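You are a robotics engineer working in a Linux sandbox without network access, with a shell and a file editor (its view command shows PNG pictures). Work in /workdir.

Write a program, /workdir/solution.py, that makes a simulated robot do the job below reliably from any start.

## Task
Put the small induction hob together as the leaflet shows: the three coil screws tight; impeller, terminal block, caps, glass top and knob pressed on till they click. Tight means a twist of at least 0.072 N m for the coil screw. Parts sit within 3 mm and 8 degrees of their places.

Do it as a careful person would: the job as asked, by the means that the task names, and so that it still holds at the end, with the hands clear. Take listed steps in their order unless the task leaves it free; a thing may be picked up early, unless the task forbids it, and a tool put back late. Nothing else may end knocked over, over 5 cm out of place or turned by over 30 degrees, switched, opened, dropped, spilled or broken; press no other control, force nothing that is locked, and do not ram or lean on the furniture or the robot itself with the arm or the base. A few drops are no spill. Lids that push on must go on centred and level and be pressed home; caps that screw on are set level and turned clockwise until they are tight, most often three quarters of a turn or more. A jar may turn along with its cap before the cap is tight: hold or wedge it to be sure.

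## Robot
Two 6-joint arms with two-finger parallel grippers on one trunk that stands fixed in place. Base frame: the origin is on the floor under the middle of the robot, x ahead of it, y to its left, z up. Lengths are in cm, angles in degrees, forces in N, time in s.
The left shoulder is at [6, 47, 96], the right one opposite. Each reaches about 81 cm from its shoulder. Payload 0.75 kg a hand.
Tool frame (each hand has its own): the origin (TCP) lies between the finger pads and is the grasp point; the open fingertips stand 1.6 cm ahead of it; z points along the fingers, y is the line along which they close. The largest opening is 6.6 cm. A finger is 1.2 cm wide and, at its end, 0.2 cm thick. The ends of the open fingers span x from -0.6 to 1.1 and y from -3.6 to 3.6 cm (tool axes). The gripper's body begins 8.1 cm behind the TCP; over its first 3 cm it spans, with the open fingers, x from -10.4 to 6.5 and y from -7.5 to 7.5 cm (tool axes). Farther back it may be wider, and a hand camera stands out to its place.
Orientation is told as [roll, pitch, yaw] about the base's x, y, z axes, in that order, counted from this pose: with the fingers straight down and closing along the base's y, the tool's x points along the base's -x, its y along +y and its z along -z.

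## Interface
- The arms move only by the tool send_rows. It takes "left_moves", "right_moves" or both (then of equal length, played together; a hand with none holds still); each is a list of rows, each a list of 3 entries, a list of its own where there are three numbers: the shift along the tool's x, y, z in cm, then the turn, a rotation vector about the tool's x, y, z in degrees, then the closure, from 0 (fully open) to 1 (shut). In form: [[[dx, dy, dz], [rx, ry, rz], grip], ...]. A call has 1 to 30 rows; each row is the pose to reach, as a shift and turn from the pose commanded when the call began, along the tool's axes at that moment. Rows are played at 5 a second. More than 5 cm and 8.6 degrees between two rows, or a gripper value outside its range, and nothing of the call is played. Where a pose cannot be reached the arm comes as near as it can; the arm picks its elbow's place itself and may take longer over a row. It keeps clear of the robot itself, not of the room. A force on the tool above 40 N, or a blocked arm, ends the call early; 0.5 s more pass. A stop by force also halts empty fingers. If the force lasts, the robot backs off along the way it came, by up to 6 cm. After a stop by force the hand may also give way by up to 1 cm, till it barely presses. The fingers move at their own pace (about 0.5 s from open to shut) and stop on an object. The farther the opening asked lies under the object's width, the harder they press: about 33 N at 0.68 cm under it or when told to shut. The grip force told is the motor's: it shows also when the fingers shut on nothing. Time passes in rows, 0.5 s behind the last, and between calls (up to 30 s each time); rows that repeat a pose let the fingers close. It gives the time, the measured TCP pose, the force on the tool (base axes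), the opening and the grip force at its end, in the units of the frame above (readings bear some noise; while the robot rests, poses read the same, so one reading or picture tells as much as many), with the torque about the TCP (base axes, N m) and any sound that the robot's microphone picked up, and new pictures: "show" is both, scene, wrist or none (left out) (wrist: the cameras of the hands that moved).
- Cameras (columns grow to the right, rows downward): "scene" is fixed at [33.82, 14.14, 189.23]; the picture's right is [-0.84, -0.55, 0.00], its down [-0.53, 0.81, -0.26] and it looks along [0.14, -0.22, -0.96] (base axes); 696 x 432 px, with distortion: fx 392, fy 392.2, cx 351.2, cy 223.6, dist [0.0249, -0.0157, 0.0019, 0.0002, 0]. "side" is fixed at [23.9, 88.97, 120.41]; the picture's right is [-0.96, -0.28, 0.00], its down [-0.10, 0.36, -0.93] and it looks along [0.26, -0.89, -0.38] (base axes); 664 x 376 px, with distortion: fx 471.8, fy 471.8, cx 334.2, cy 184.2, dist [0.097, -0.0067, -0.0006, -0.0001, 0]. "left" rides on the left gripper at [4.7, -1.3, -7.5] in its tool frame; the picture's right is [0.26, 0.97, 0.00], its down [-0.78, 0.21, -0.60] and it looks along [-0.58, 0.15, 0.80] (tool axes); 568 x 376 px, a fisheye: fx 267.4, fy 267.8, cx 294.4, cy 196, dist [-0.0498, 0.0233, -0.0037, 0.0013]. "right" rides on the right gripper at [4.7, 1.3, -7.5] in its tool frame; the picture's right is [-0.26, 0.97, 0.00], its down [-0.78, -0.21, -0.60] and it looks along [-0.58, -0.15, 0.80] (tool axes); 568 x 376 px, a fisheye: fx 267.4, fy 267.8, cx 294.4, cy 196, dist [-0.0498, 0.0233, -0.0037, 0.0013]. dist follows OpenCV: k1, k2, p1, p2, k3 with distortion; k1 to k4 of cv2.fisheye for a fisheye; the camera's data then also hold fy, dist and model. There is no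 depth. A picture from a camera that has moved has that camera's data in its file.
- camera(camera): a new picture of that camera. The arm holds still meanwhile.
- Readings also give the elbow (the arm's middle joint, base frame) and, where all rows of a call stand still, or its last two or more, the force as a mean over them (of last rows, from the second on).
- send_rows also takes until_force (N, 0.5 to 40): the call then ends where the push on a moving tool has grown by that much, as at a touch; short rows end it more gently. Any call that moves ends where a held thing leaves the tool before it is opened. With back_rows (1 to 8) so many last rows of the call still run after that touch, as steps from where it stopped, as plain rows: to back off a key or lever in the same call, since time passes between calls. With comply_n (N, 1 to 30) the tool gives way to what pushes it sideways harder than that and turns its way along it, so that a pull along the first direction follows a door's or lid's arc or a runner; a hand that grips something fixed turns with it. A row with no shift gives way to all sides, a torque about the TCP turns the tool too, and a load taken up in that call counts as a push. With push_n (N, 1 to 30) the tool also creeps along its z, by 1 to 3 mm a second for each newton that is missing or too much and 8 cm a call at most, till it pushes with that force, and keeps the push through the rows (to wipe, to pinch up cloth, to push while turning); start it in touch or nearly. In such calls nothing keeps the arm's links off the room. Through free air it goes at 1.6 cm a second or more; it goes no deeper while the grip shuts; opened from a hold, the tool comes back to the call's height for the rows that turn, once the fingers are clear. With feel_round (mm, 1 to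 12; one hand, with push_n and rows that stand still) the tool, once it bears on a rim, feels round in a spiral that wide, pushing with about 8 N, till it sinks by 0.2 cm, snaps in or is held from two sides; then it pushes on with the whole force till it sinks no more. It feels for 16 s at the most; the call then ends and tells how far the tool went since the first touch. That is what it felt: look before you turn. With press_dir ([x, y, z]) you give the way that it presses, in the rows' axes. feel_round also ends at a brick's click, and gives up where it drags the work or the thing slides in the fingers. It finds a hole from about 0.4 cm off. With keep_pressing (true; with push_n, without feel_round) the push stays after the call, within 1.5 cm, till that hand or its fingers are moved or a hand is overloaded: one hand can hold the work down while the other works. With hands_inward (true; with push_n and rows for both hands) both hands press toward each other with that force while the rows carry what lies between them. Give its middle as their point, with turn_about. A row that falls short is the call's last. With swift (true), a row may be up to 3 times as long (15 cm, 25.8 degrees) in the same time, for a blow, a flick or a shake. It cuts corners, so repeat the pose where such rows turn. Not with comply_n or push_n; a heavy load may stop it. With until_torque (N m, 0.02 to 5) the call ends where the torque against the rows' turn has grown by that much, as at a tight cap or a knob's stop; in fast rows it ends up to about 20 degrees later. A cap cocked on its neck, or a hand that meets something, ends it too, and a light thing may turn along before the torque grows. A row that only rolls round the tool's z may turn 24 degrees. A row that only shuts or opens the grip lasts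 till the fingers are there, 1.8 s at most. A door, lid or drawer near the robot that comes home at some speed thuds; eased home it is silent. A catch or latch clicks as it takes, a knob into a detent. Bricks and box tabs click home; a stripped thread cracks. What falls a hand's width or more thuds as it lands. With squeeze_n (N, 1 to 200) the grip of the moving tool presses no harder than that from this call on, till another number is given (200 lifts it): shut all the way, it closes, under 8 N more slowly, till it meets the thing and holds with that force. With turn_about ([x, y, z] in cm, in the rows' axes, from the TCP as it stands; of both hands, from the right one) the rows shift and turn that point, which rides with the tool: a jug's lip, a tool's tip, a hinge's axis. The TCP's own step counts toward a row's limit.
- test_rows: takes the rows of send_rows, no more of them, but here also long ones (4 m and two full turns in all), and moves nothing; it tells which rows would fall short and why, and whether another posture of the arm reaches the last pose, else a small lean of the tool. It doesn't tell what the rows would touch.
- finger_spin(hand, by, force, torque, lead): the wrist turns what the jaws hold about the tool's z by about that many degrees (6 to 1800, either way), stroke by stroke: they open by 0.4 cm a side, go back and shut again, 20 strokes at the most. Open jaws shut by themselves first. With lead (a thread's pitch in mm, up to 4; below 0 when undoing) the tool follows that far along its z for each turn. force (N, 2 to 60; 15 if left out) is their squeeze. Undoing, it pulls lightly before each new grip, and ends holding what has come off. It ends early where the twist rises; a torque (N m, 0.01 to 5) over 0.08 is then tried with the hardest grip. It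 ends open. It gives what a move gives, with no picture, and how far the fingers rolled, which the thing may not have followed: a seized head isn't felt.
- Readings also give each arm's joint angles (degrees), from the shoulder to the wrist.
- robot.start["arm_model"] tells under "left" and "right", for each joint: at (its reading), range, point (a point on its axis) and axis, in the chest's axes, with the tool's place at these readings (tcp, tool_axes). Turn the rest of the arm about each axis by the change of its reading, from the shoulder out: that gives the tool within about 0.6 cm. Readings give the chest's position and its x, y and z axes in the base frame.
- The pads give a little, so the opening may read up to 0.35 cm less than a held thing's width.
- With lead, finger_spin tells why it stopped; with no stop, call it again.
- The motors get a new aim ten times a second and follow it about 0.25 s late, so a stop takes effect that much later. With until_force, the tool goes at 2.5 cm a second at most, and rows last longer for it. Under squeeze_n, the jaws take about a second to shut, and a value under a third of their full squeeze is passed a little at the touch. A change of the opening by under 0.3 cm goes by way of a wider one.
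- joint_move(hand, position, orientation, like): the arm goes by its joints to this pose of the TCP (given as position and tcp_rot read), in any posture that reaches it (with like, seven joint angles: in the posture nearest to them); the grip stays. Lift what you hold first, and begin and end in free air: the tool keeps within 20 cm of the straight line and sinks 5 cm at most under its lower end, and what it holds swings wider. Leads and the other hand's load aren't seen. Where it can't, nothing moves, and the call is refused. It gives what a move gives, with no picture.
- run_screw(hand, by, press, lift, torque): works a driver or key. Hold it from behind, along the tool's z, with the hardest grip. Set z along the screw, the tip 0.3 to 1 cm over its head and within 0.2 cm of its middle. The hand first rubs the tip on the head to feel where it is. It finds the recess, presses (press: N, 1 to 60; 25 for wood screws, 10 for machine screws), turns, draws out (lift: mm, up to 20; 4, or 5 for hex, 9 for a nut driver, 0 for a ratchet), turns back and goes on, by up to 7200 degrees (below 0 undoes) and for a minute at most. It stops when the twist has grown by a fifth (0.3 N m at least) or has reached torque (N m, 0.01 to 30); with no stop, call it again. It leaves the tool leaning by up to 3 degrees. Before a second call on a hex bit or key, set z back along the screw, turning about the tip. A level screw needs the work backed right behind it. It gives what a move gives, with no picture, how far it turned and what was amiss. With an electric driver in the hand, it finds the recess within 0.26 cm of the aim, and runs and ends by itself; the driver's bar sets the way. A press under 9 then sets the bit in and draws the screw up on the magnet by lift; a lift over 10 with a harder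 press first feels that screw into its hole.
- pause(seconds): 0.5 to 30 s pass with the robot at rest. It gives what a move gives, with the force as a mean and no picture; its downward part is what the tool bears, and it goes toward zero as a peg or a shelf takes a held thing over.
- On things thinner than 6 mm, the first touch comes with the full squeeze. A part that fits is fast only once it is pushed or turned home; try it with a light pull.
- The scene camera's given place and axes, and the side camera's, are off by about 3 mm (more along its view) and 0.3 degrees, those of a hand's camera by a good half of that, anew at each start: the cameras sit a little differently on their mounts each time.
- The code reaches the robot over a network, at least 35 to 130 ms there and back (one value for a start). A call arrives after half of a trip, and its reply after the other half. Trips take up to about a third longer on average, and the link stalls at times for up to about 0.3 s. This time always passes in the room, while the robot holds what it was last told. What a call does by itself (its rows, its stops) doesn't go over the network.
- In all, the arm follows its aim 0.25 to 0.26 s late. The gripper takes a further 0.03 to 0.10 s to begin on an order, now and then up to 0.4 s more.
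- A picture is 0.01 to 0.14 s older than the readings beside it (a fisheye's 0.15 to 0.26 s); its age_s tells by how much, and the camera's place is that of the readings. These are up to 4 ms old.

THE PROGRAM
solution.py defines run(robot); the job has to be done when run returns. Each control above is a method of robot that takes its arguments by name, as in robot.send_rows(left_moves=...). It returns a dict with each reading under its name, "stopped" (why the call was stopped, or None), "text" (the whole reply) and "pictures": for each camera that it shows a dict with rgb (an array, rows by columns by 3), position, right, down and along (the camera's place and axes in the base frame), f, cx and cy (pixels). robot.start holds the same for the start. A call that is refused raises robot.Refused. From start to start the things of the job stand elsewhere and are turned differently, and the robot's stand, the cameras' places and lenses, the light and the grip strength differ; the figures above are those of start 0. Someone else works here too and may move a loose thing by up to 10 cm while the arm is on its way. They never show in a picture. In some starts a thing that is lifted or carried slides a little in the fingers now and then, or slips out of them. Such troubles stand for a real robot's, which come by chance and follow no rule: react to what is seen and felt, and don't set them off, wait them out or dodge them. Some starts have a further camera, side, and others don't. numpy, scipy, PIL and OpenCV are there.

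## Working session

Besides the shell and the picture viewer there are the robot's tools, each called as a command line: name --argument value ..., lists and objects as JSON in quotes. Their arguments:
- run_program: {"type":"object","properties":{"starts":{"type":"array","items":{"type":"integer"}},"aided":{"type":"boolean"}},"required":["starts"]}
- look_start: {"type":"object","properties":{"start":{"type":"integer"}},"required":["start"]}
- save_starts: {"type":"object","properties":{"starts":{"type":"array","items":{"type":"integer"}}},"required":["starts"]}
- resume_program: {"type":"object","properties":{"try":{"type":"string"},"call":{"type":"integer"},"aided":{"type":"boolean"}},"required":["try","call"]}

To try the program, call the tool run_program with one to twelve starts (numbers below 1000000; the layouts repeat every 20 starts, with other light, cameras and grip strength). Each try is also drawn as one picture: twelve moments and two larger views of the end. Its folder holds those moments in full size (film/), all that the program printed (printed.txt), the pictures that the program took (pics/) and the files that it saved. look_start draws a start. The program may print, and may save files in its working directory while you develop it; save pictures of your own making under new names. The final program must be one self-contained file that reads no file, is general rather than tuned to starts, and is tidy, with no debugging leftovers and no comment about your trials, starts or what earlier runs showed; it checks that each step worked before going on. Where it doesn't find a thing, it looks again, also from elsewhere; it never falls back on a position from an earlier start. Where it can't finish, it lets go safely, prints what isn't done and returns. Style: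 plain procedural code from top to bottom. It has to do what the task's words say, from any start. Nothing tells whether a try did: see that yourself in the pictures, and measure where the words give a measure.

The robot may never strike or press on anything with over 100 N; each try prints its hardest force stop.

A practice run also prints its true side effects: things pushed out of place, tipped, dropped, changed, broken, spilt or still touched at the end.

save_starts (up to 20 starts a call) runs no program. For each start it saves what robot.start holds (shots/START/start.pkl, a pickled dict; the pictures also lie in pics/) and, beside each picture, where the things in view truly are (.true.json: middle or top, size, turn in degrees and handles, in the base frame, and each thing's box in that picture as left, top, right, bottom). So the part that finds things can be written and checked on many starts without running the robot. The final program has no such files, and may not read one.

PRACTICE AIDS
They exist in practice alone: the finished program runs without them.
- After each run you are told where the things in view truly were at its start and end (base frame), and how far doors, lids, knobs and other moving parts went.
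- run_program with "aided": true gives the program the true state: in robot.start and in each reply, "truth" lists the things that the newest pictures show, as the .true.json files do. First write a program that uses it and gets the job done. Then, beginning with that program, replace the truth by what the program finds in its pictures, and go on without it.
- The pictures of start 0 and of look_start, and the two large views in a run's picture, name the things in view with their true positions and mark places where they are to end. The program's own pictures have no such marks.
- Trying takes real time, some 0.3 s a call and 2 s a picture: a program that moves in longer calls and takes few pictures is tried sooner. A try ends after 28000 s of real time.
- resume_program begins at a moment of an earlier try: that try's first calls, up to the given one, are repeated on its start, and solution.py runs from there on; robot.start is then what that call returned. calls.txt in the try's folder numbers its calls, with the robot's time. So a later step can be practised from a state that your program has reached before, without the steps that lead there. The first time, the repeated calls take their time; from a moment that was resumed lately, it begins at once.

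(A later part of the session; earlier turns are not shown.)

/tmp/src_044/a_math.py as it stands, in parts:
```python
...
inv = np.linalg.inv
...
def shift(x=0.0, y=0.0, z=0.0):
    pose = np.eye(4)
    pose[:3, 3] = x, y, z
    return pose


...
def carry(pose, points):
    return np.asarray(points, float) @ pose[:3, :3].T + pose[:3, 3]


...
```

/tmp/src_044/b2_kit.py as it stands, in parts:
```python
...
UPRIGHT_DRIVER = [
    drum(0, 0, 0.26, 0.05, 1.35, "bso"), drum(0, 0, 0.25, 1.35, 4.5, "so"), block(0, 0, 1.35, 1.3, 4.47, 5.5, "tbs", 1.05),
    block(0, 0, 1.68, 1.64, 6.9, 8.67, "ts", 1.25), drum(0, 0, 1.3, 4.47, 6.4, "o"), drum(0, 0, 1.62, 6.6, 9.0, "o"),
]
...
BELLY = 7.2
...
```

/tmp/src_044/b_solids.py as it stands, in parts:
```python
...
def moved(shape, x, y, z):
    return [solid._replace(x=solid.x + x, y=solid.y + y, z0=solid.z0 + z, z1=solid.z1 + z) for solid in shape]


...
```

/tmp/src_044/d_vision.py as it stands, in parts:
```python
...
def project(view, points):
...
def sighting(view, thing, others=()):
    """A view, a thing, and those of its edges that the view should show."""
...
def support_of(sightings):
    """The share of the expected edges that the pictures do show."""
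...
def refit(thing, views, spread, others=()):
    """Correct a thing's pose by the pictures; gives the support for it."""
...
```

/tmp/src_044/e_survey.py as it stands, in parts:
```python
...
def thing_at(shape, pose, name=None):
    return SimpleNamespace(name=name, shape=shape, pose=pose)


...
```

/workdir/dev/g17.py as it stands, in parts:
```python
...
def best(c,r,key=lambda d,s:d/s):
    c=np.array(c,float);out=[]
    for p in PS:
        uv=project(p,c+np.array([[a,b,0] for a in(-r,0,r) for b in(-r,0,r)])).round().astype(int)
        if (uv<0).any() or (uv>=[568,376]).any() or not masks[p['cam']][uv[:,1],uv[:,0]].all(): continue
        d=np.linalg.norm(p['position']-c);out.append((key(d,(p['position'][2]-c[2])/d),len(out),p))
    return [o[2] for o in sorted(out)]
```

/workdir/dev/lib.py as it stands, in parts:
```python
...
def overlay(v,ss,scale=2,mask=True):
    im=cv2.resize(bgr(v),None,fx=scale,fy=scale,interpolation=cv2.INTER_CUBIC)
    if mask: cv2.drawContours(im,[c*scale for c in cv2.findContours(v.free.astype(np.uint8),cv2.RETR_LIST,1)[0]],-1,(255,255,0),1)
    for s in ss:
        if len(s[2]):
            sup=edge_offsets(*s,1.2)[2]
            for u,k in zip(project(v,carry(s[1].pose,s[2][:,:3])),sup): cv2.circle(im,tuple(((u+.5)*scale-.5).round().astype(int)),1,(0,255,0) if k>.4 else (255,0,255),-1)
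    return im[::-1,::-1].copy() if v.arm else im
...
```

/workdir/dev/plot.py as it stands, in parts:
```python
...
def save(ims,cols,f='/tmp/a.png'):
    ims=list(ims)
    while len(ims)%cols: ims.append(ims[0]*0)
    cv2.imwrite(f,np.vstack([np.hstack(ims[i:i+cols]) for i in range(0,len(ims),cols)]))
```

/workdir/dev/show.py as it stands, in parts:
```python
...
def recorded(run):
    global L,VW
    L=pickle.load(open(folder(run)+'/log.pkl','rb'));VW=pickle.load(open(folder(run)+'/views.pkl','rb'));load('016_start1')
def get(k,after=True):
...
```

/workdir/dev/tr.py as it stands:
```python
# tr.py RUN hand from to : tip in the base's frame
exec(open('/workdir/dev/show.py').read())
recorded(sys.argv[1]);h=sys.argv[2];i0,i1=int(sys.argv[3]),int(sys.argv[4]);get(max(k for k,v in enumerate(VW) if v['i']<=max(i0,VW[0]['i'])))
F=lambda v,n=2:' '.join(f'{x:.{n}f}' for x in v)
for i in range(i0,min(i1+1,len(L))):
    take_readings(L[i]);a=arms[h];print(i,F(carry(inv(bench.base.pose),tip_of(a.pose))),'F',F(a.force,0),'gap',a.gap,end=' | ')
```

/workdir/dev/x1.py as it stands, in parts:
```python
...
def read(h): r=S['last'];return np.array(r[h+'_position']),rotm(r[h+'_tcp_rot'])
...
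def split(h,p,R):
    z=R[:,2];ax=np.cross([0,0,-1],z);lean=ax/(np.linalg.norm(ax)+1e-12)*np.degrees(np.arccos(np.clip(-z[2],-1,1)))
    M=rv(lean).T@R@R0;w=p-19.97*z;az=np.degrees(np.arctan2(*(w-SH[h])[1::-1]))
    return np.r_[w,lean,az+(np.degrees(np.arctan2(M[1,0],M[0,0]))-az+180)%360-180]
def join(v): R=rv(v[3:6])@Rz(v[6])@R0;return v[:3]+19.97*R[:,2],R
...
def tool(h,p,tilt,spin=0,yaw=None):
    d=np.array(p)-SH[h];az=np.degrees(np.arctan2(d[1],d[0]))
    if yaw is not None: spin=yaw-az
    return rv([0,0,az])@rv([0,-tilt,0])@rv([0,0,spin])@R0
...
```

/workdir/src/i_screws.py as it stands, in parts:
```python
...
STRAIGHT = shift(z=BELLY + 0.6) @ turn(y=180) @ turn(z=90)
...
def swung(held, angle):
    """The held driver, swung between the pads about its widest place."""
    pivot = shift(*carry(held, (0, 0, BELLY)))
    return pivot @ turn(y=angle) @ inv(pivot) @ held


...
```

```bash
cd /workdir && cat > /tmp/z.py <<'E'
exec(open('/workdir/dev/show.py').read())
ims=[]
for run,ks in (('048:22',(127,173,177,186)),('048:15',(140,172)),('048:23',(141,)),('048:20',(172,))):
  recorded(run)
  for k in ks:
    v=get(k);best=[]
    for ang in range(-16,13,4):
        d=thing_at(moved(UPRIGHT_DRIVER,0,0,-BELLY),v.tool.pose@swung(STRAIGHT,ang)@shift(z=BELLY));sd=refit(d,[v],(.05,.25,.3,2,1,1))
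        sd=support_of([sighting(v,d)]);best.append((sd,ang,d.pose))
    print(run,k,' '.join(f'{s:.2f}:{(inv(v.tool.pose)@p@shift(z=-BELLY))[0,3]:.1f}' for s,_,p in best))
    d.pose=max(best,key=lambda b:b[0])[2];H=inv(v.tool.pose)@d.pose;print('   ',carry(H,(0,0,-BELLY)),H[:3,3])
    im=overlay(v,[sighting(v,d)],2,False);u=project(v,carry(v.tool.pose,(0.6,0,1.5)));u=(np.array(v.image.shape[1::-1])-1-u)*2
    im=cv2.getRectSubPix(im,(400,440),tuple(u));cv2.putText(im,f'{run} {k}',(5,22),0,.7,(0,255,255),2);ims.append(im)
save(ims,4)
E
python /tmp/z.py; grep -B6 -A1 "held thing left" runs/048_start2[23]/notes.txt | cut -c1-170; python dev/tr.py 048:22 left 965 985; echo; python dev/tr.py 048:23 left 916 936
```

```text
048:22 127 0.66:-1.8 0.68:-1.7 0.62:-1.4 0.56:-1.1 0.45:-0.7 0.42:-0.0 0.38:0.1 0.38:2.1
    [-1.67  0.07  7.51] [-0.17  0.01  0.47]
048:22 173 0.50:-2.3 0.54:-1.2 0.56:-0.5 0.60:-0.3 0.61:-0.3 0.57:0.5 0.53:0.7 0.48:1.1
    [-0.28  0.22  7.55] [-0.02  0.01  0.36]
048:22 177 0.45:-2.2 0.51:-1.1 0.51:-1.1 0.63:-0.2 0.62:-0.1 0.60:-0.2 0.49:0.8 0.47:0.9
    [-0.17 -0.06  7.43] [-0.06  0.02  0.23]
048:22 186 0.55:-2.4 0.62:-1.3 0.66:-0.6 0.66:-0.6 0.61:-0.6 0.47:0.1 0.45:0.2 0.36:1.3
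    [-0.59 -0.14  7.21] [-0.01 -0.01  0.03]
048:15 140 0.63:-2.1 0.61:-1.8 0.60:-1.9 0.28:-0.9 0.36:0.0 0.32:0.7 0.26:1.6 0.23:0.7
    [-2.1   0.05  7.44] [-0.04 -0.    0.55]
048:15 172 0.63:-2.2 0.62:-1.8 0.61:-1.7 0.31:-1.1 0.29:0.4 0.29:1.1 0.29:1.1 0.19:1.2
    [-2.19 -0.01  7.37] [ 0.   -0.01  0.51]
048:23 141 0.67:-1.7 0.73:-1.6 0.71:-1.6 0.45:-0.8 0.47:0.7 0.48:0.7 0.46:1.1 0.33:1.9
    [-1.62  0.09  7.72] [-0.05  0.03  0.7 ]
048:20 172 0.77:-2.1 0.76:-1.9 0.48:-1.7 0.40:-1.3 0.28:-0.4 0.40:1.1 0.40:1.1 0.29:1.9
    [-2.07  0.01  7.37] [0.07 0.03 0.49]
runs/048_start22/notes.txt-1534 c962 v141 find screwdriver [0.64 0.42] [40.29 38.55 75.17]
runs/048_start22/notes.txt-1534 c962 v141 find knob [0.83 0.48] [ 40.66 -38.95 75.16]
runs/048_start22/notes.txt-1534 c962 v141 find sensor holder [0.86 0.58] [ 52.7 -43.44 75.16]
runs/048_start22/notes.txt-1534 c962 v141 find heat sensor [0.9 0.38] [ 40.69 -32.48 75.17]
runs/048_start22/notes.txt-1534 c962 v141 stations [ 56. 10. -179.] [ 56. 10. -179.] [54. 8. 90.] [54. -4. 90.] [54. -4. 90.]
runs/048_start22/notes.txt-1554 c965 v142 lying 0.86 [-0.03 0.04 0.11 0.32 -0.02 0.28]
runs/048_start22/notes.txt:1567 c975 v142 >> stopped in row 5 (left hand): the held thing left the tool; the commanded pose is now the measured one
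runs/048_start22/notes.txt:1569 c975 v142 SETBACK stopped in row 5 (left hand): the held thing left the tool; the commanded pose is now the measured one
runs/048_start22/notes.txt-1633 c1011 v154 find glass top [0.76 0.7 ] [58.63 36.38 75.24]
--
runs/048_start23/notes.txt-1436 c904 v125 slide [ 57.6 1.66 -178.07] [ 57.24 1.41 -179.77] [-0.1 -0.48 0.06 -0.64 0.22 -0.38] [-2.53 4.81 -2.56 4.61]
runs/048_start23/notes.txt-1438 c905 v125 slide [ 57.46 4.14 -178.15] [ 57.17 3.71 -179.77] [-0.03 -0.65 0.07 -0.55 0.02 -0.38] [-0.87 5.03 -1.59 5.41]
runs/048_start23/notes.txt-1439 c906 v125 slide [ 57.38 6.34 -178.61] [ 57.11 6.02 -179.77] [-0.12 -0.54 0.09 -0.43 0.04 -0.38] [-0.78 4.7 -1.8 5.44]
runs/048_start23/notes.txt-1440 c907 v125 slide [ 57.28 8.51 -178.53] [ 57.05 8.32 -179.77] [-0.06 -0.42 0.1 -0.41 0.19 -0.4 ] [-0.96 4.58 -1.77 5.41]
runs/048_start23/notes.txt-1442 c908 v125 slide [ 56.84 9.95 -178.4 ] [ 56.51 9.85 -179.77] [-0.13 -0.33 0.09 -0.53 0.31 -0.38] [-2.14 3.71 -3.63 5.1 ]
runs/048_start23/notes.txt-1459 c916 v126 lying 0.87 [-0.04 0.05 0.11 0.31 0.02 0.07]
runs/048_start23/notes.txt:1471 c926 v126 >> stopped in row 1 (left hand): the held thing left the tool; the commanded pose is now the measured one
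runs/048_start23/notes.txt:1472 c926 v126 SETBACK stopped in row 1 (left hand): the held thing left the tool; the commanded pose is now the measured one
runs/048_start23/notes.txt-1536 c962 v138 find glass top [0.79 0.72] [59.08 36.18 75.15]
965 15.71 -28.37 6.06 F 1 -0 2 gap 4.85 | 966 15.53 -29.20 3.69 F -2 0 2 gap 4.85 | 967 15.88 -29.11 2.95 F -4 -1 2 gap 4.85 | 968 15.86 -29.10 2.25 F -4 -1 3 gap 4.85 | 969 15.68 -29.10 1.40 F -4 0 2 gap 4.83 | 970 15.62 -29.28 0.88 F -7 4 10 gap 4.77 | 971 15.63 -29.28 0.87 F -8 3 12 gap 4.77 | 972 15.62 -29.25 0.88 F -7 2 14 gap 4.77 | 973 15.61 -29.25 0.87 F -6 3 15 gap 4.77 | 974 15.73 -29.20 0.62 F -3 2 10 gap 3.36 | 975 15.42 -29.21 7.65 F 0 -1 -2 gap 0.0 | 976 15.37 -29.21 7.65 F -2 0 1 gap 0.0 | 977 15.36 -29.21 7.65 F -1 0 1 gap 0.0 | 978 15.37 -29.24 7.64 F -1 -0 1 gap 0.99 | 979 15.40 -29.25 8.29 F 1 1 -4 gap 0.99 | 980 15.28 -29.22 11.08 F 0 0 -4 gap 0.99 | 981 15.26 -29.23 11.11 F 1 0 -5 gap 0.99 | 982 15.23 -29.24 11.13 F 1 -0 -4 gap 0.99 | 983 15.21 -29.24 11.17 F 1 0 -3 gap 0.99 | 984 15.18 -29.25 11.20 F 2 0 -3 gap 0.99 | 985 22.90 -36.92 22.77 F 1 -0 -3 gap 0.99 | 
916 15.64 -28.92 6.14 F 1 -0 2 gap 4.76 | 917 15.90 -29.75 3.56 F -2 0 2 gap 4.76 | 918 15.88 -29.72 3.09 F -2 -1 2 gap 4.76 | 919 16.07 -29.66 2.20 F -4 -0 3 gap 4.76 | 920 16.02 -29.59 1.37 F -5 -0 2 gap 4.76 | 921 15.79 -29.68 0.77 F -3 -1 3 gap 4.76 | 922 15.80 -29.66 0.63 F -3 -2 1 gap 4.76 | 923 15.93 -29.66 0.73 F -2 -1 -2 gap 4.76 | 924 15.94 -29.67 0.75 F -1 -0 -1 gap 3.4 | 925 15.74 -29.66 7.79 F 1 -1 -4 gap 0.0 | 926 15.66 -29.71 7.96 F 0 -1 -0 gap 0.0 | 927 15.65 -29.72 7.97 F -1 0 -2 gap 0.0 | 928 15.63 -29.73 7.98 F -1 -1 -2 gap 0.0 | 929 15.59 -29.72 7.99 F -1 0 -2 gap 0.99 | 930 15.55 -29.74 8.89 F 1 -1 -5 gap 0.99 | 931 15.55 -29.83 11.59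 F 0 -1 -4 gap 0.99 | 932 15.53 -29.83 11.62 F 0 -0 -4 gap 0.99 | 933 15.46 -29.82 11.63 F 0 -0 -4 gap 0.99 | 934 15.43 -29.82 11.66 F 0 -0 -3 gap 0.99 | 935 15.43 -29.84 11.69 F 0 -0 -3 gap 0.99 | 936 22.91 -37.76 22.91 F 1 0 -3 gap 0.99 | 
```

View /tmp/a.png

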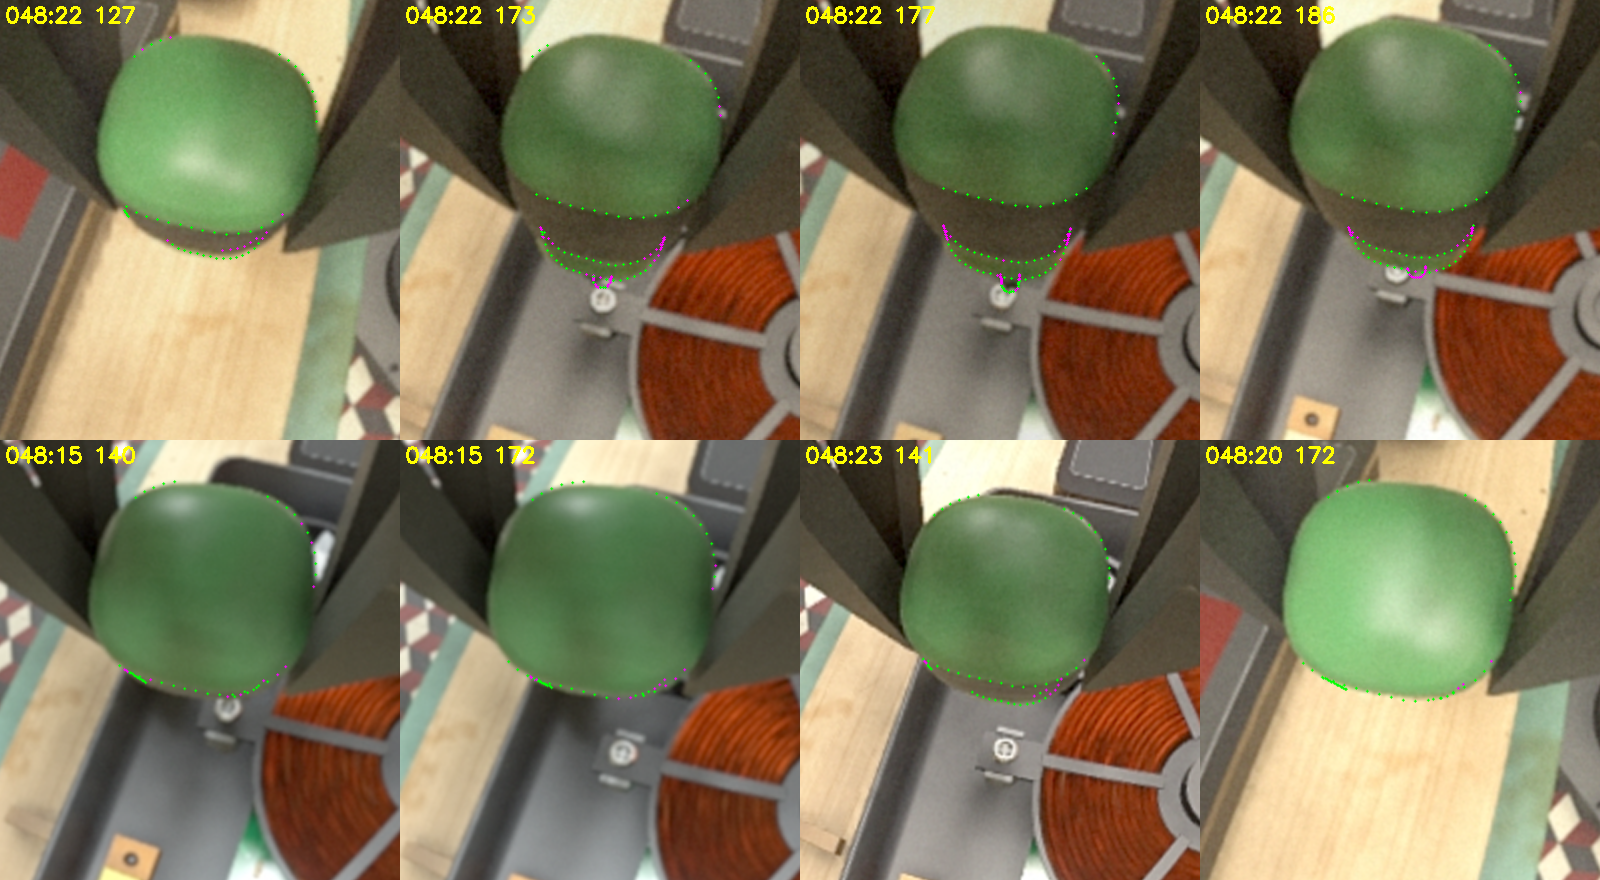

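```bash
cd /workdir && python - <<'E'
import glob,re
num=lambda s:[float(x) for x in re.findall(r'-?\d+\.?\d*',s)]
T={}
for f in sorted(glob.glob('runs/048_*')):
    t='?';first=False
    for l in open(f+'/notes.txt'):
        s=l.split(' ',3)[3];n=num(s)
        if s.startswith('STATE'): t=s.split()[1]
        if s.startswith('----'): first=True;nm=s.split()[1];k=0
        if s.startswith('closed'): g=n
        if s.startswith('in hand') and first: T.setdefault((int(t[1:]),nm),[]).append(f'{n[1]*10:.0f}/{n[3]*10:.0f}');first=False
        if s.startswith('lowered'): k+=1
        if s.startswith('refit') and not first: T[int(t[1:]),nm][-1]+=f':{k}:{n[0]*100:.0f}'
for k in sorted(T): print(k,' '.join(T[k]).replace('-0/','0/').replace('/-0','/0'))
E
python dev/tr.py 048:25 left 603 613; echo; python dev/tr.py 048:20 left 648 659; echo; grep -E "glass|SETBACK|base \[" runs/048_start6/notes.txt | head -14 | cut -c1-130; grep -E "glass" runs/048_start21/notes.txt | head -6 | cut -c1-130; python dev/show.py 048:19 4 130 3 113n 114n 114 133n && cp /tmp/a.png /tmp/b.png; python dev/show.py 048:21 3 0 1 110n 111n 111 && python - <<'E'
import cv2,numpy as np
a=cv2.imread('/tmp/a.png');b=cv2.imread('/tmp/b.png');w=max(a.shape[1],b.shape[1])
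cv2.imwrite('/tmp/a.png',np.vstack([np.pad(i,((0,0),(0,w-i.shape[1]),(0,0))) for i in (b,a)]))
E
```

```text
(2, 'terminal') 1/0:1:85 0/-1:1:84 0/-1:1:87 0/-2:1:85 0/0:1:86 0/-1:1:88 0/0:1:84 0/-1:1:85
(3, 'fan') -1/0:1:73 0/-1:1:72 1/0:1:76 -1/0:1:78 -1/0:1:79 -1/0:1:74 0/-1:1:77 0/0:1:77
(4, 'air') 0/0:1:92 0/0:1:93 0/0:1:93 0/0:4:92 0/0:1:91 -1/0:1:93 0/0:2:92 0/0:1:92
(5, 'impeller') 1/0:1:90 0/0:1:82 0/0:1:86 -1/0:1:81 0/0:1:87 -1/0:1:85 0/0:1:89 1/0:1:87
(6, 'power') 0/0:1:71 0/0:1:67 0/0:1:68 0/0:1:68 2/3:1:71 0/0:1:69 0/0:1:68 0/0:1:69
(7, 'key') 1/0:1:85 -1/0:1:89 0/-2:1:88 0/0:1:89 0/0:1:85 0/-1:1:90 0/0:1:90 0/0:1:89
(8, 'cap') 0/0:2:93 0/0:1:93 -1/-1:1:92 0/0:1:92 -1/0:1:92 0/0:1:92 -1/0:1:93 0/0:2:93
(9, 'cap') -1/0:1:88 -1/0:1:90 -1/0:1:89 -1/0:1:90 0/0:1:89 -1/-1:1:90 -1/0:1:87 0/0:1:91
(10, 'cap') 0/-4:1:89 0/0:1:88 -1/-1:1:85 -1/-1:1:88 -1/0:1:86 1/0:1:90 -1/0:1:85 0/0:1:88
(11, 'cap') -1/-1:1:79 0/0:1:82 0/-6 -1/-1:1:81 0/0:1:85 0/0:1:80 -1/-1:1:88 0/0:1:87 0/-5 0/-4:1:84
(12, 'spring') 0/0:1:70 0/0:1:79 -2/-1:1:81 -1/0:1:79 0/0:1:73 0/0:1:77 -4/-1:1:77 -2/-1:1:81
(13, 'spring') 0/0:1:83 -1/0:1:75 -1/0:1:77 -1/0:1:76 -1/0:1:77 1/0:1:75 -1/0:1:77 2/0:1:81
(14, 'coil') 0/1:1:78 0/0:1:77 -1/1:1:78 0/0:1:79 0/1:1:76 0/1:1:77 0/0:1:77 0/0:1:77
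(15, 'screw') 0/0:1:81 1/0:1:19 0/0 1/0 1/0:1:78 0/0:1:78 -1/0:1:79 1/0:1:75 1/0:1:77
(16, 'screw') 0/0:1:72 -1/0:1:75 1/0:1:79 0/0:1:75 1/0:1:75 -1/0:1:77
(17, 'screw') 0/0:1:72 1/0:1:66 0/0:1:83 1/0:1:73 1/0:1:68 1/0:1:86
603 21.39 13.93 2.01 F -3 2 2 gap 1.87 | 604 21.35 13.89 1.38 F -2 1 3 gap 1.87 | 605 21.32 13.87 0.87 F -2 1 2 gap 1.87 | 606 21.32 13.84 0.45 F -3 2 3 gap 1.87 | 607 21.24 13.83 0.44 F -2 1 2 gap 1.03 | 608 21.18 13.68 3.59 F 1 -0 -4 gap 1.03 | 609 2.30 9.42 5.90 F 1 -0 2 gap 1.03 | 610 2.30 9.43 5.87 F 1 -0 2 gap 1.03 | 611 2.36 9.40 3.53 F 1 -0 3 gap 1.03 | 612 2.37 9.41 3.50 F 1 -1 2 gap 1.03 | 613 2.41 9.45 3.19 F -6 5 0 gap 1.03 | 
648 19.90 14.04 1.98 F -3 1 2 gap 1.85 | 649 19.84 13.98 1.41 F -2 1 2 gap 1.85 | 650 19.84 13.92 0.89 F -1 1 2 gap 1.85 | 651 19.89 14.03 0.48 F -2 1 2 gap 1.85 | 652 19.85 13.95 0.45 F -1 1 3 gap 1.01 | 653 19.73 13.78 3.56 F 1 0 -3 gap 1.01 | 654 2.37 9.59 5.83 F -0 -1 2 gap 1.01 | 655 2.38 9.61 5.80 F 1 -0 2 gap 1.01 | 656 2.49 9.78 3.20 F -1 0 0 gap 1.01 | 657 2.49 9.69 3.18 F -2 1 1 gap 1.01 | 658 2.50 9.45 3.18 F 1 -0 -3 gap 1.01 | 659 2.30 9.36 2.92 F -4 3 2 gap 1.01 | 
104 c56 v24 find glass top [0.54 0.49] [59.24 27.74 75.17]
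104 c56 v24 find base [0.46 0.44] [58.72 -0.29 75.05]
104 c56 v24 find glass top [0.75 0.69] [59.16 28.11 75.24]
104 c56 v24 find base [0.67 0.57] [59.18 -0.89 75.17]
114 c59 v25 confirm glass top 0.24 [-0.23 0.22 0.01 0. -0.01 -0.47]
114 c59 v25 SETBACK the glass top is not where it was
178 c94 v37 find glass top [0.78 0.68] [61.96 31.93 75.25]
178 c94 v37 find base [0.67 0.55] [59.18 -0.91 75.22]
204 c97 v38 confirm glass top 0.72 [ 0.09 0. 0.07 0.02 0.1 -0.04]
249 c122 v40 SETBACK no hold on the base
314 c157 v52 find glass top [0.57 0.52] [62.37 37.47 75.18]
314 c157 v52 find base [0.64 0.56] [60.22 2.82 75.23]
314 c157 v52 SETBACK no hold on the base
400 c192 v64 find glass top [0.57 0.52] [62.37 37.47 75.19]
104 c56 v24 find glass top [0.74 0.63] [58.81 27.9 75.14]
104 c56 v24 find glass top [0.79 0.58] [58.95 27.78 75.2 ]
113 c59 v25 confirm glass top 0.26 [ 0.49 0.3 -0.01 0.01 -0.03 0.22]
113 c59 v25 SETBACK the glass top is not where it was
183 c94 v37 find glass top [0.8 0.71] [60.07 30.49 75.26]
223 c97 v38 confirm glass top 0.74 [ 0.13 -0.02 0.05 0. 0.09 0.03]
```

View /tmp/a.png

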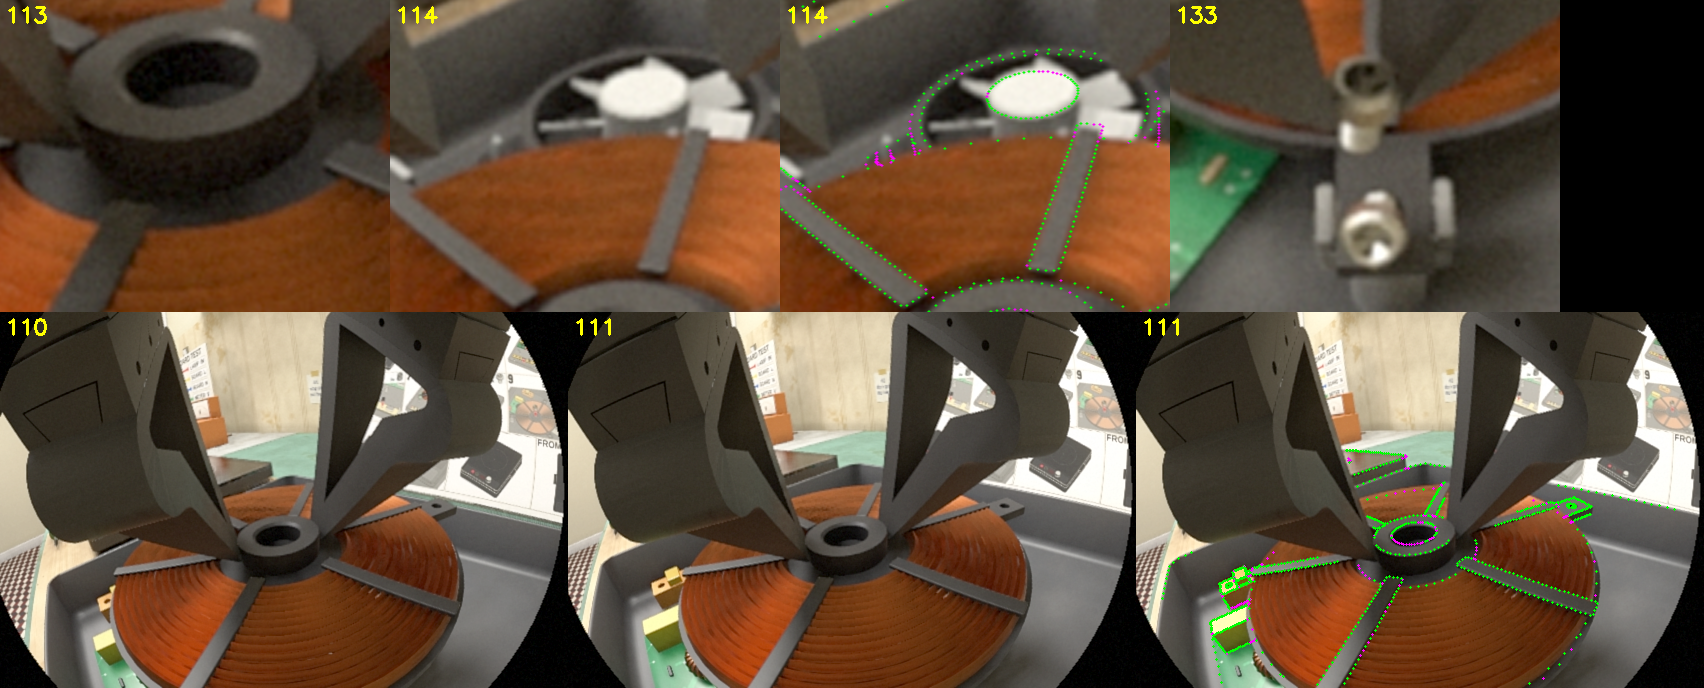

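```bash
cd /workdir && wc -l src/* && cat src/a_math.py src/b_solids.py
```

```text
   68 src/a_math.py
  137 src/b2_kit.py
  127 src/b_solids.py
  293 src/c_arm.py
  272 src/d_vision.py
  260 src/e_survey.py
  185 src/f_plan.py
  202 src/g_slide.py
  162 src/h_fit.py
  142 src/i_screws.py
   87 src/j_glass.py
   77 src/k_run.py
 2012 total
screw: M4 pitch .07, 5.6-5.7 turns from first contact (tip z 3.5) to seat (3.1); head d.8 h.35. Fingers turn it down OK (own 300deg strokes); slip torque ~0.1?? caps pop ("heard: pop") when shaft is knocked. base collision: square corners 14.5x12, top 5.0.
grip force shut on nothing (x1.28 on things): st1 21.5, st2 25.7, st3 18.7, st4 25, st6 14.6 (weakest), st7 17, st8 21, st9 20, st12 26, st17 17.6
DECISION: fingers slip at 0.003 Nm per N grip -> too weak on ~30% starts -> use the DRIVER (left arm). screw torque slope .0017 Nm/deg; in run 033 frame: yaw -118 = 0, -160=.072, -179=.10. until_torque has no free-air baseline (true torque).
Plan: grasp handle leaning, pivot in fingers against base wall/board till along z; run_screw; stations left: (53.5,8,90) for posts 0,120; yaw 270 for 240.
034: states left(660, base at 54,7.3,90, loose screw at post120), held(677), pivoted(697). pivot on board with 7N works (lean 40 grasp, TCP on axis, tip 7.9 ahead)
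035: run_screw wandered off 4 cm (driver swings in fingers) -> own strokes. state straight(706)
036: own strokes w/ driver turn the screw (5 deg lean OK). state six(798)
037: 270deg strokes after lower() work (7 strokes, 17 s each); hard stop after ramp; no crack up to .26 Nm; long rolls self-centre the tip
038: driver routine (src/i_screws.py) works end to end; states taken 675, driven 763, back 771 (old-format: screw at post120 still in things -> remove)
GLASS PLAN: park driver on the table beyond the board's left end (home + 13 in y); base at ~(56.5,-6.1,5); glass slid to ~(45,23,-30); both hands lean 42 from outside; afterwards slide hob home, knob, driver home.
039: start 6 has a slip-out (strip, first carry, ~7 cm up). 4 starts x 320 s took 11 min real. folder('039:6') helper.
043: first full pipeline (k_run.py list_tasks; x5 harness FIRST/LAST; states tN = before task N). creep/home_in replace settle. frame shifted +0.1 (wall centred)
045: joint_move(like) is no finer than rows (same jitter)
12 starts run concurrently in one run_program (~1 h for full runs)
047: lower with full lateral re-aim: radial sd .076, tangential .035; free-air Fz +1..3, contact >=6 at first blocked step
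import functools
import itertools
from collections import namedtuple
from types import SimpleNamespace

import cv2
import numpy as np
from scipy.optimize import least_squares
from scipy.spatial.distance import cdist
from scipy.spatial.transform import Rotation

# ----------------------------------------------------------------------------
# Poses (4 x 4 matrices; centimetres and degrees throughout)
# ----------------------------------------------------------------------------

inv = np.linalg.inv
norm = np.linalg.norm


def shift(x=0.0, y=0.0, z=0.0):
    pose = np.eye(4)
    pose[:3, 3] = x, y, z
    return pose


def turn(x=0.0, y=0.0, z=0.0):
    """Rotation by a rotation vector."""
    pose = np.eye(4)
    pose[:3, :3] = cv2.Rodrigues(np.radians([x, y, z]))[0]
    return pose


def nudge(six):
    """Pose from a shift and a rotation vector."""
    pose = turn(*six[3:])
    pose[:3, 3] = six[:3]
    return pose


def six_of(pose):
    """Shift and rotation vector of a pose."""
    return np.r_[pose[:3, 3], Rotation.from_matrix(pose[:3, :3]).as_rotvec(degrees=True)]


def carry(pose, points):
    return np.asarray(points, float) @ pose[:3, :3].T + pose[:3, 3]


def wrap(angle, period=360.0):
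    return (angle + period / 2) % period - period / 2


def bearing(vector):
    return np.degrees(np.arctan2(vector[1], vector[0]))


def yaw_of(pose):
    return np.degrees(np.arctan2(pose[1, 0] - pose[0, 1], pose[0, 0] + pose[1, 1]))


def tilt_of(pose):
    return np.degrees(np.arccos(np.clip(pose[2, 2], -1, 1)))


def polar(radius, angle):
    return radius * np.array([np.cos(np.radians(angle)), np.sin(np.radians(angle))])


# ----------------------------------------------------------------------------
# Shapes: upright prisms with rounded corners
# ----------------------------------------------------------------------------

# use: which edges show (t top, b bottom, s sides, r a rounded rim) and whether it hides what is behind it (o)
Solid = namedtuple("Solid", "x y hx hy corner z0 z1 yaw use")


def block(x, y, hx, hy, z0, z1, use="tbso", corner=0.0, yaw=0.0):
    return Solid(x, y, hx, hy, corner, z0, z1, yaw, use)


def drum(x, y, radius, z0, z1, use="tbso"):
    return Solid(x, y, radius, radius, radius, z0, z1, 0.0, use)


def circle(x, y, radius, z):
    return drum(x, y, radius, z, z, "t")


def moved(shape, x, y, z):
    return [solid._replace(x=solid.x + x, y=solid.y + y, z0=solid.z0 + z, z1=solid.z1 + z) for solid in shape]


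def spacing(solid):
    return min(max((solid.hx + solid.hy) / 18, 0.07), 0.6)


@functools.cache
def outline(solid):
    """Points round a solid's plan, in order, and their outward normals."""
    step = spacing(solid)
    points, normals = [], []
    for side in range(4):
        out, along = polar(1, 90 * side), polar(1, 90 * side + 90)
        depth, half = (solid.hy, solid.hx) if side % 2 else (solid.hx, solid.hy)
        flat = half - solid.corner
        count = int(round(2 * flat / step))
        for i in range(count):
            points.append(out * depth + along * flat * ((2 * i + 1) / count - 1))
            normals.append(out)
        count = int(round(solid.corner * np.pi / 2 / step))
        for i in range(count):
            normals.append(polar(1, 90 * (side + (i + 0.5) / count)))
            points.append(out * (depth - solid.corner) + along * flat + normals[-1] * solid.corner)
    spin = turn(z=solid.yaw)[:2, :2]
    return np.array(points) @ spin.T + (solid.x, solid.y), np.array(normals) @ spin.T


def edges_of(shape, eye):
    """Edges that face the eye, as rows of a point and the stretch of edge round it."""
    rows = []
    for solid in shape:
        if solid.use == "o":
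            continue
        points, normals = outline(solid)
        facing = ((eye[:2] - points) * normals).sum(1) > 0
        along = normals[:, ::-1] * (-1, 1) * spacing(solid)
        for letter, z, whole in (("t", solid.z1, eye[2] > solid.z1), ("b", solid.z0, eye[2] < solid.z0)):
            if letter in solid.use:
                rows.append(np.insert(np.c_[points, along], [2, 4], [z, 0], axis=1)[facing | whole])
        if "r" in solid.use:
            out, up = polar(0.12, bearing((((eye[:2] - points) * normals).sum(1), eye[2] - solid.z1)) + np.where(facing, 90, -90))
            rows.append(np.c_[points + out[:, None] * normals, solid.z1 + up, along, 0 * up])
        if "s" in solid.use:
            heights = np.arange(solid.z0 + 0.07, solid.z1 - 0.03, 0.1)
            rows.append(np.reshape([[x, y, z, 0, 0, 0.1] for x, y in flanks(solid, eye) for z in heights], (-1, 6)))
    return np.vstack(rows)


def flanks(solid, eye):
    """The two places where the line of sight grazes a solid's plan."""
    spin = turn(z=solid.yaw)[:2, :2]
    local = (eye[:2] - (solid.x, solid.y)) @ spin
    inner = np.array([solid.hx, solid.hy]) - solid.corner
    if norm(np.maximum(abs(local) - inner, 0)) < solid.corner + 0.2:
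        return []
    centres = inner * np.array([[1, 1], [1, -1], [-1, 1], [-1, -1]])
    middle = bearing(-local)
    angles = wrap(bearing((centres - local).T) - middle)
    spread = np.degrees(np.arcsin(solid.corner / norm(centres - local, axis=1)))
    places = []
    for sign in (1, -1):
        i = np.argmax(sign * angles + spread)
        places.append(centres[i] + polar(solid.corner, middle + angles[i] + sign * (spread[i] + 90)))
    return np.array(places) @ spin.T + (solid.x, solid.y)


def hidden_by(shape, points, eye, grow):
    """Which of the points the shape, grown by a margin, hides from the eye."""
    hidden = np.zeros(len(points), bool)
    for solid in shape:
        if "o" not in solid.use:
            continue
        to_solid = turn(z=-solid.yaw) @ shift(-solid.x, -solid.y, -(solid.z0 + solid.z1) / 2)
        start = carry(to_solid, points)
        way = carry(to_solid, eye) - start + 1e-9
        half = np.maximum(np.array([solid.hx, solid.hy, (solid.z1 - solid.z0) / 2]) + grow, 0.01)
        if solid.corner < solid.hx:
            half[:2] -= 0.3 * solid.corner
        a, b = (-half - start) / way, (half - start) / way
        enter, leave = np.minimum(a, b).max(1), np.maximum(a, b).min(1)
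        if solid.corner == solid.hx == solid.hy:
            length = (way[:, :2] ** 2).sum(1)
            middle = -(start[:, :2] * way[:, :2]).sum(1) / length
            chord = np.sqrt(np.maximum(middle ** 2 - ((start[:, :2] ** 2).sum(1) - half[0] ** 2) / length, 0))
            enter, leave = np.maximum(enter, middle - chord), np.minimum(leave, middle + chord)
        hidden |= np.maximum(enter, 0) < np.minimum(leave, 1)
    return hidden


def distance_to(shape, points):
    """Distance of points from a shape, below zero inside it."""
    nearest = np.full(points.shape[:-1], np.inf)
    for solid in shape:
        if "o" in solid.use:
            local = carry(turn(z=-solid.yaw) @ shift(-solid.x, -solid.y, -(solid.z0 + solid.z1) / 2), points)
            x, y, z = np.moveaxis(abs(local), -1, 0)
            plan = corner_distance(x - solid.hx + solid.corner, y - solid.hy + solid.corner) - solid.corner
            nearest = np.minimum(nearest, corner_distance(plan, z - (solid.z1 - solid.z0) / 2))
    return nearest


def corner_distance(a, b):
    return np.hypot(np.maximum(a, 0), np.maximum(b, 0)) + np.minimum(np.maximum(a, b), 0)
```

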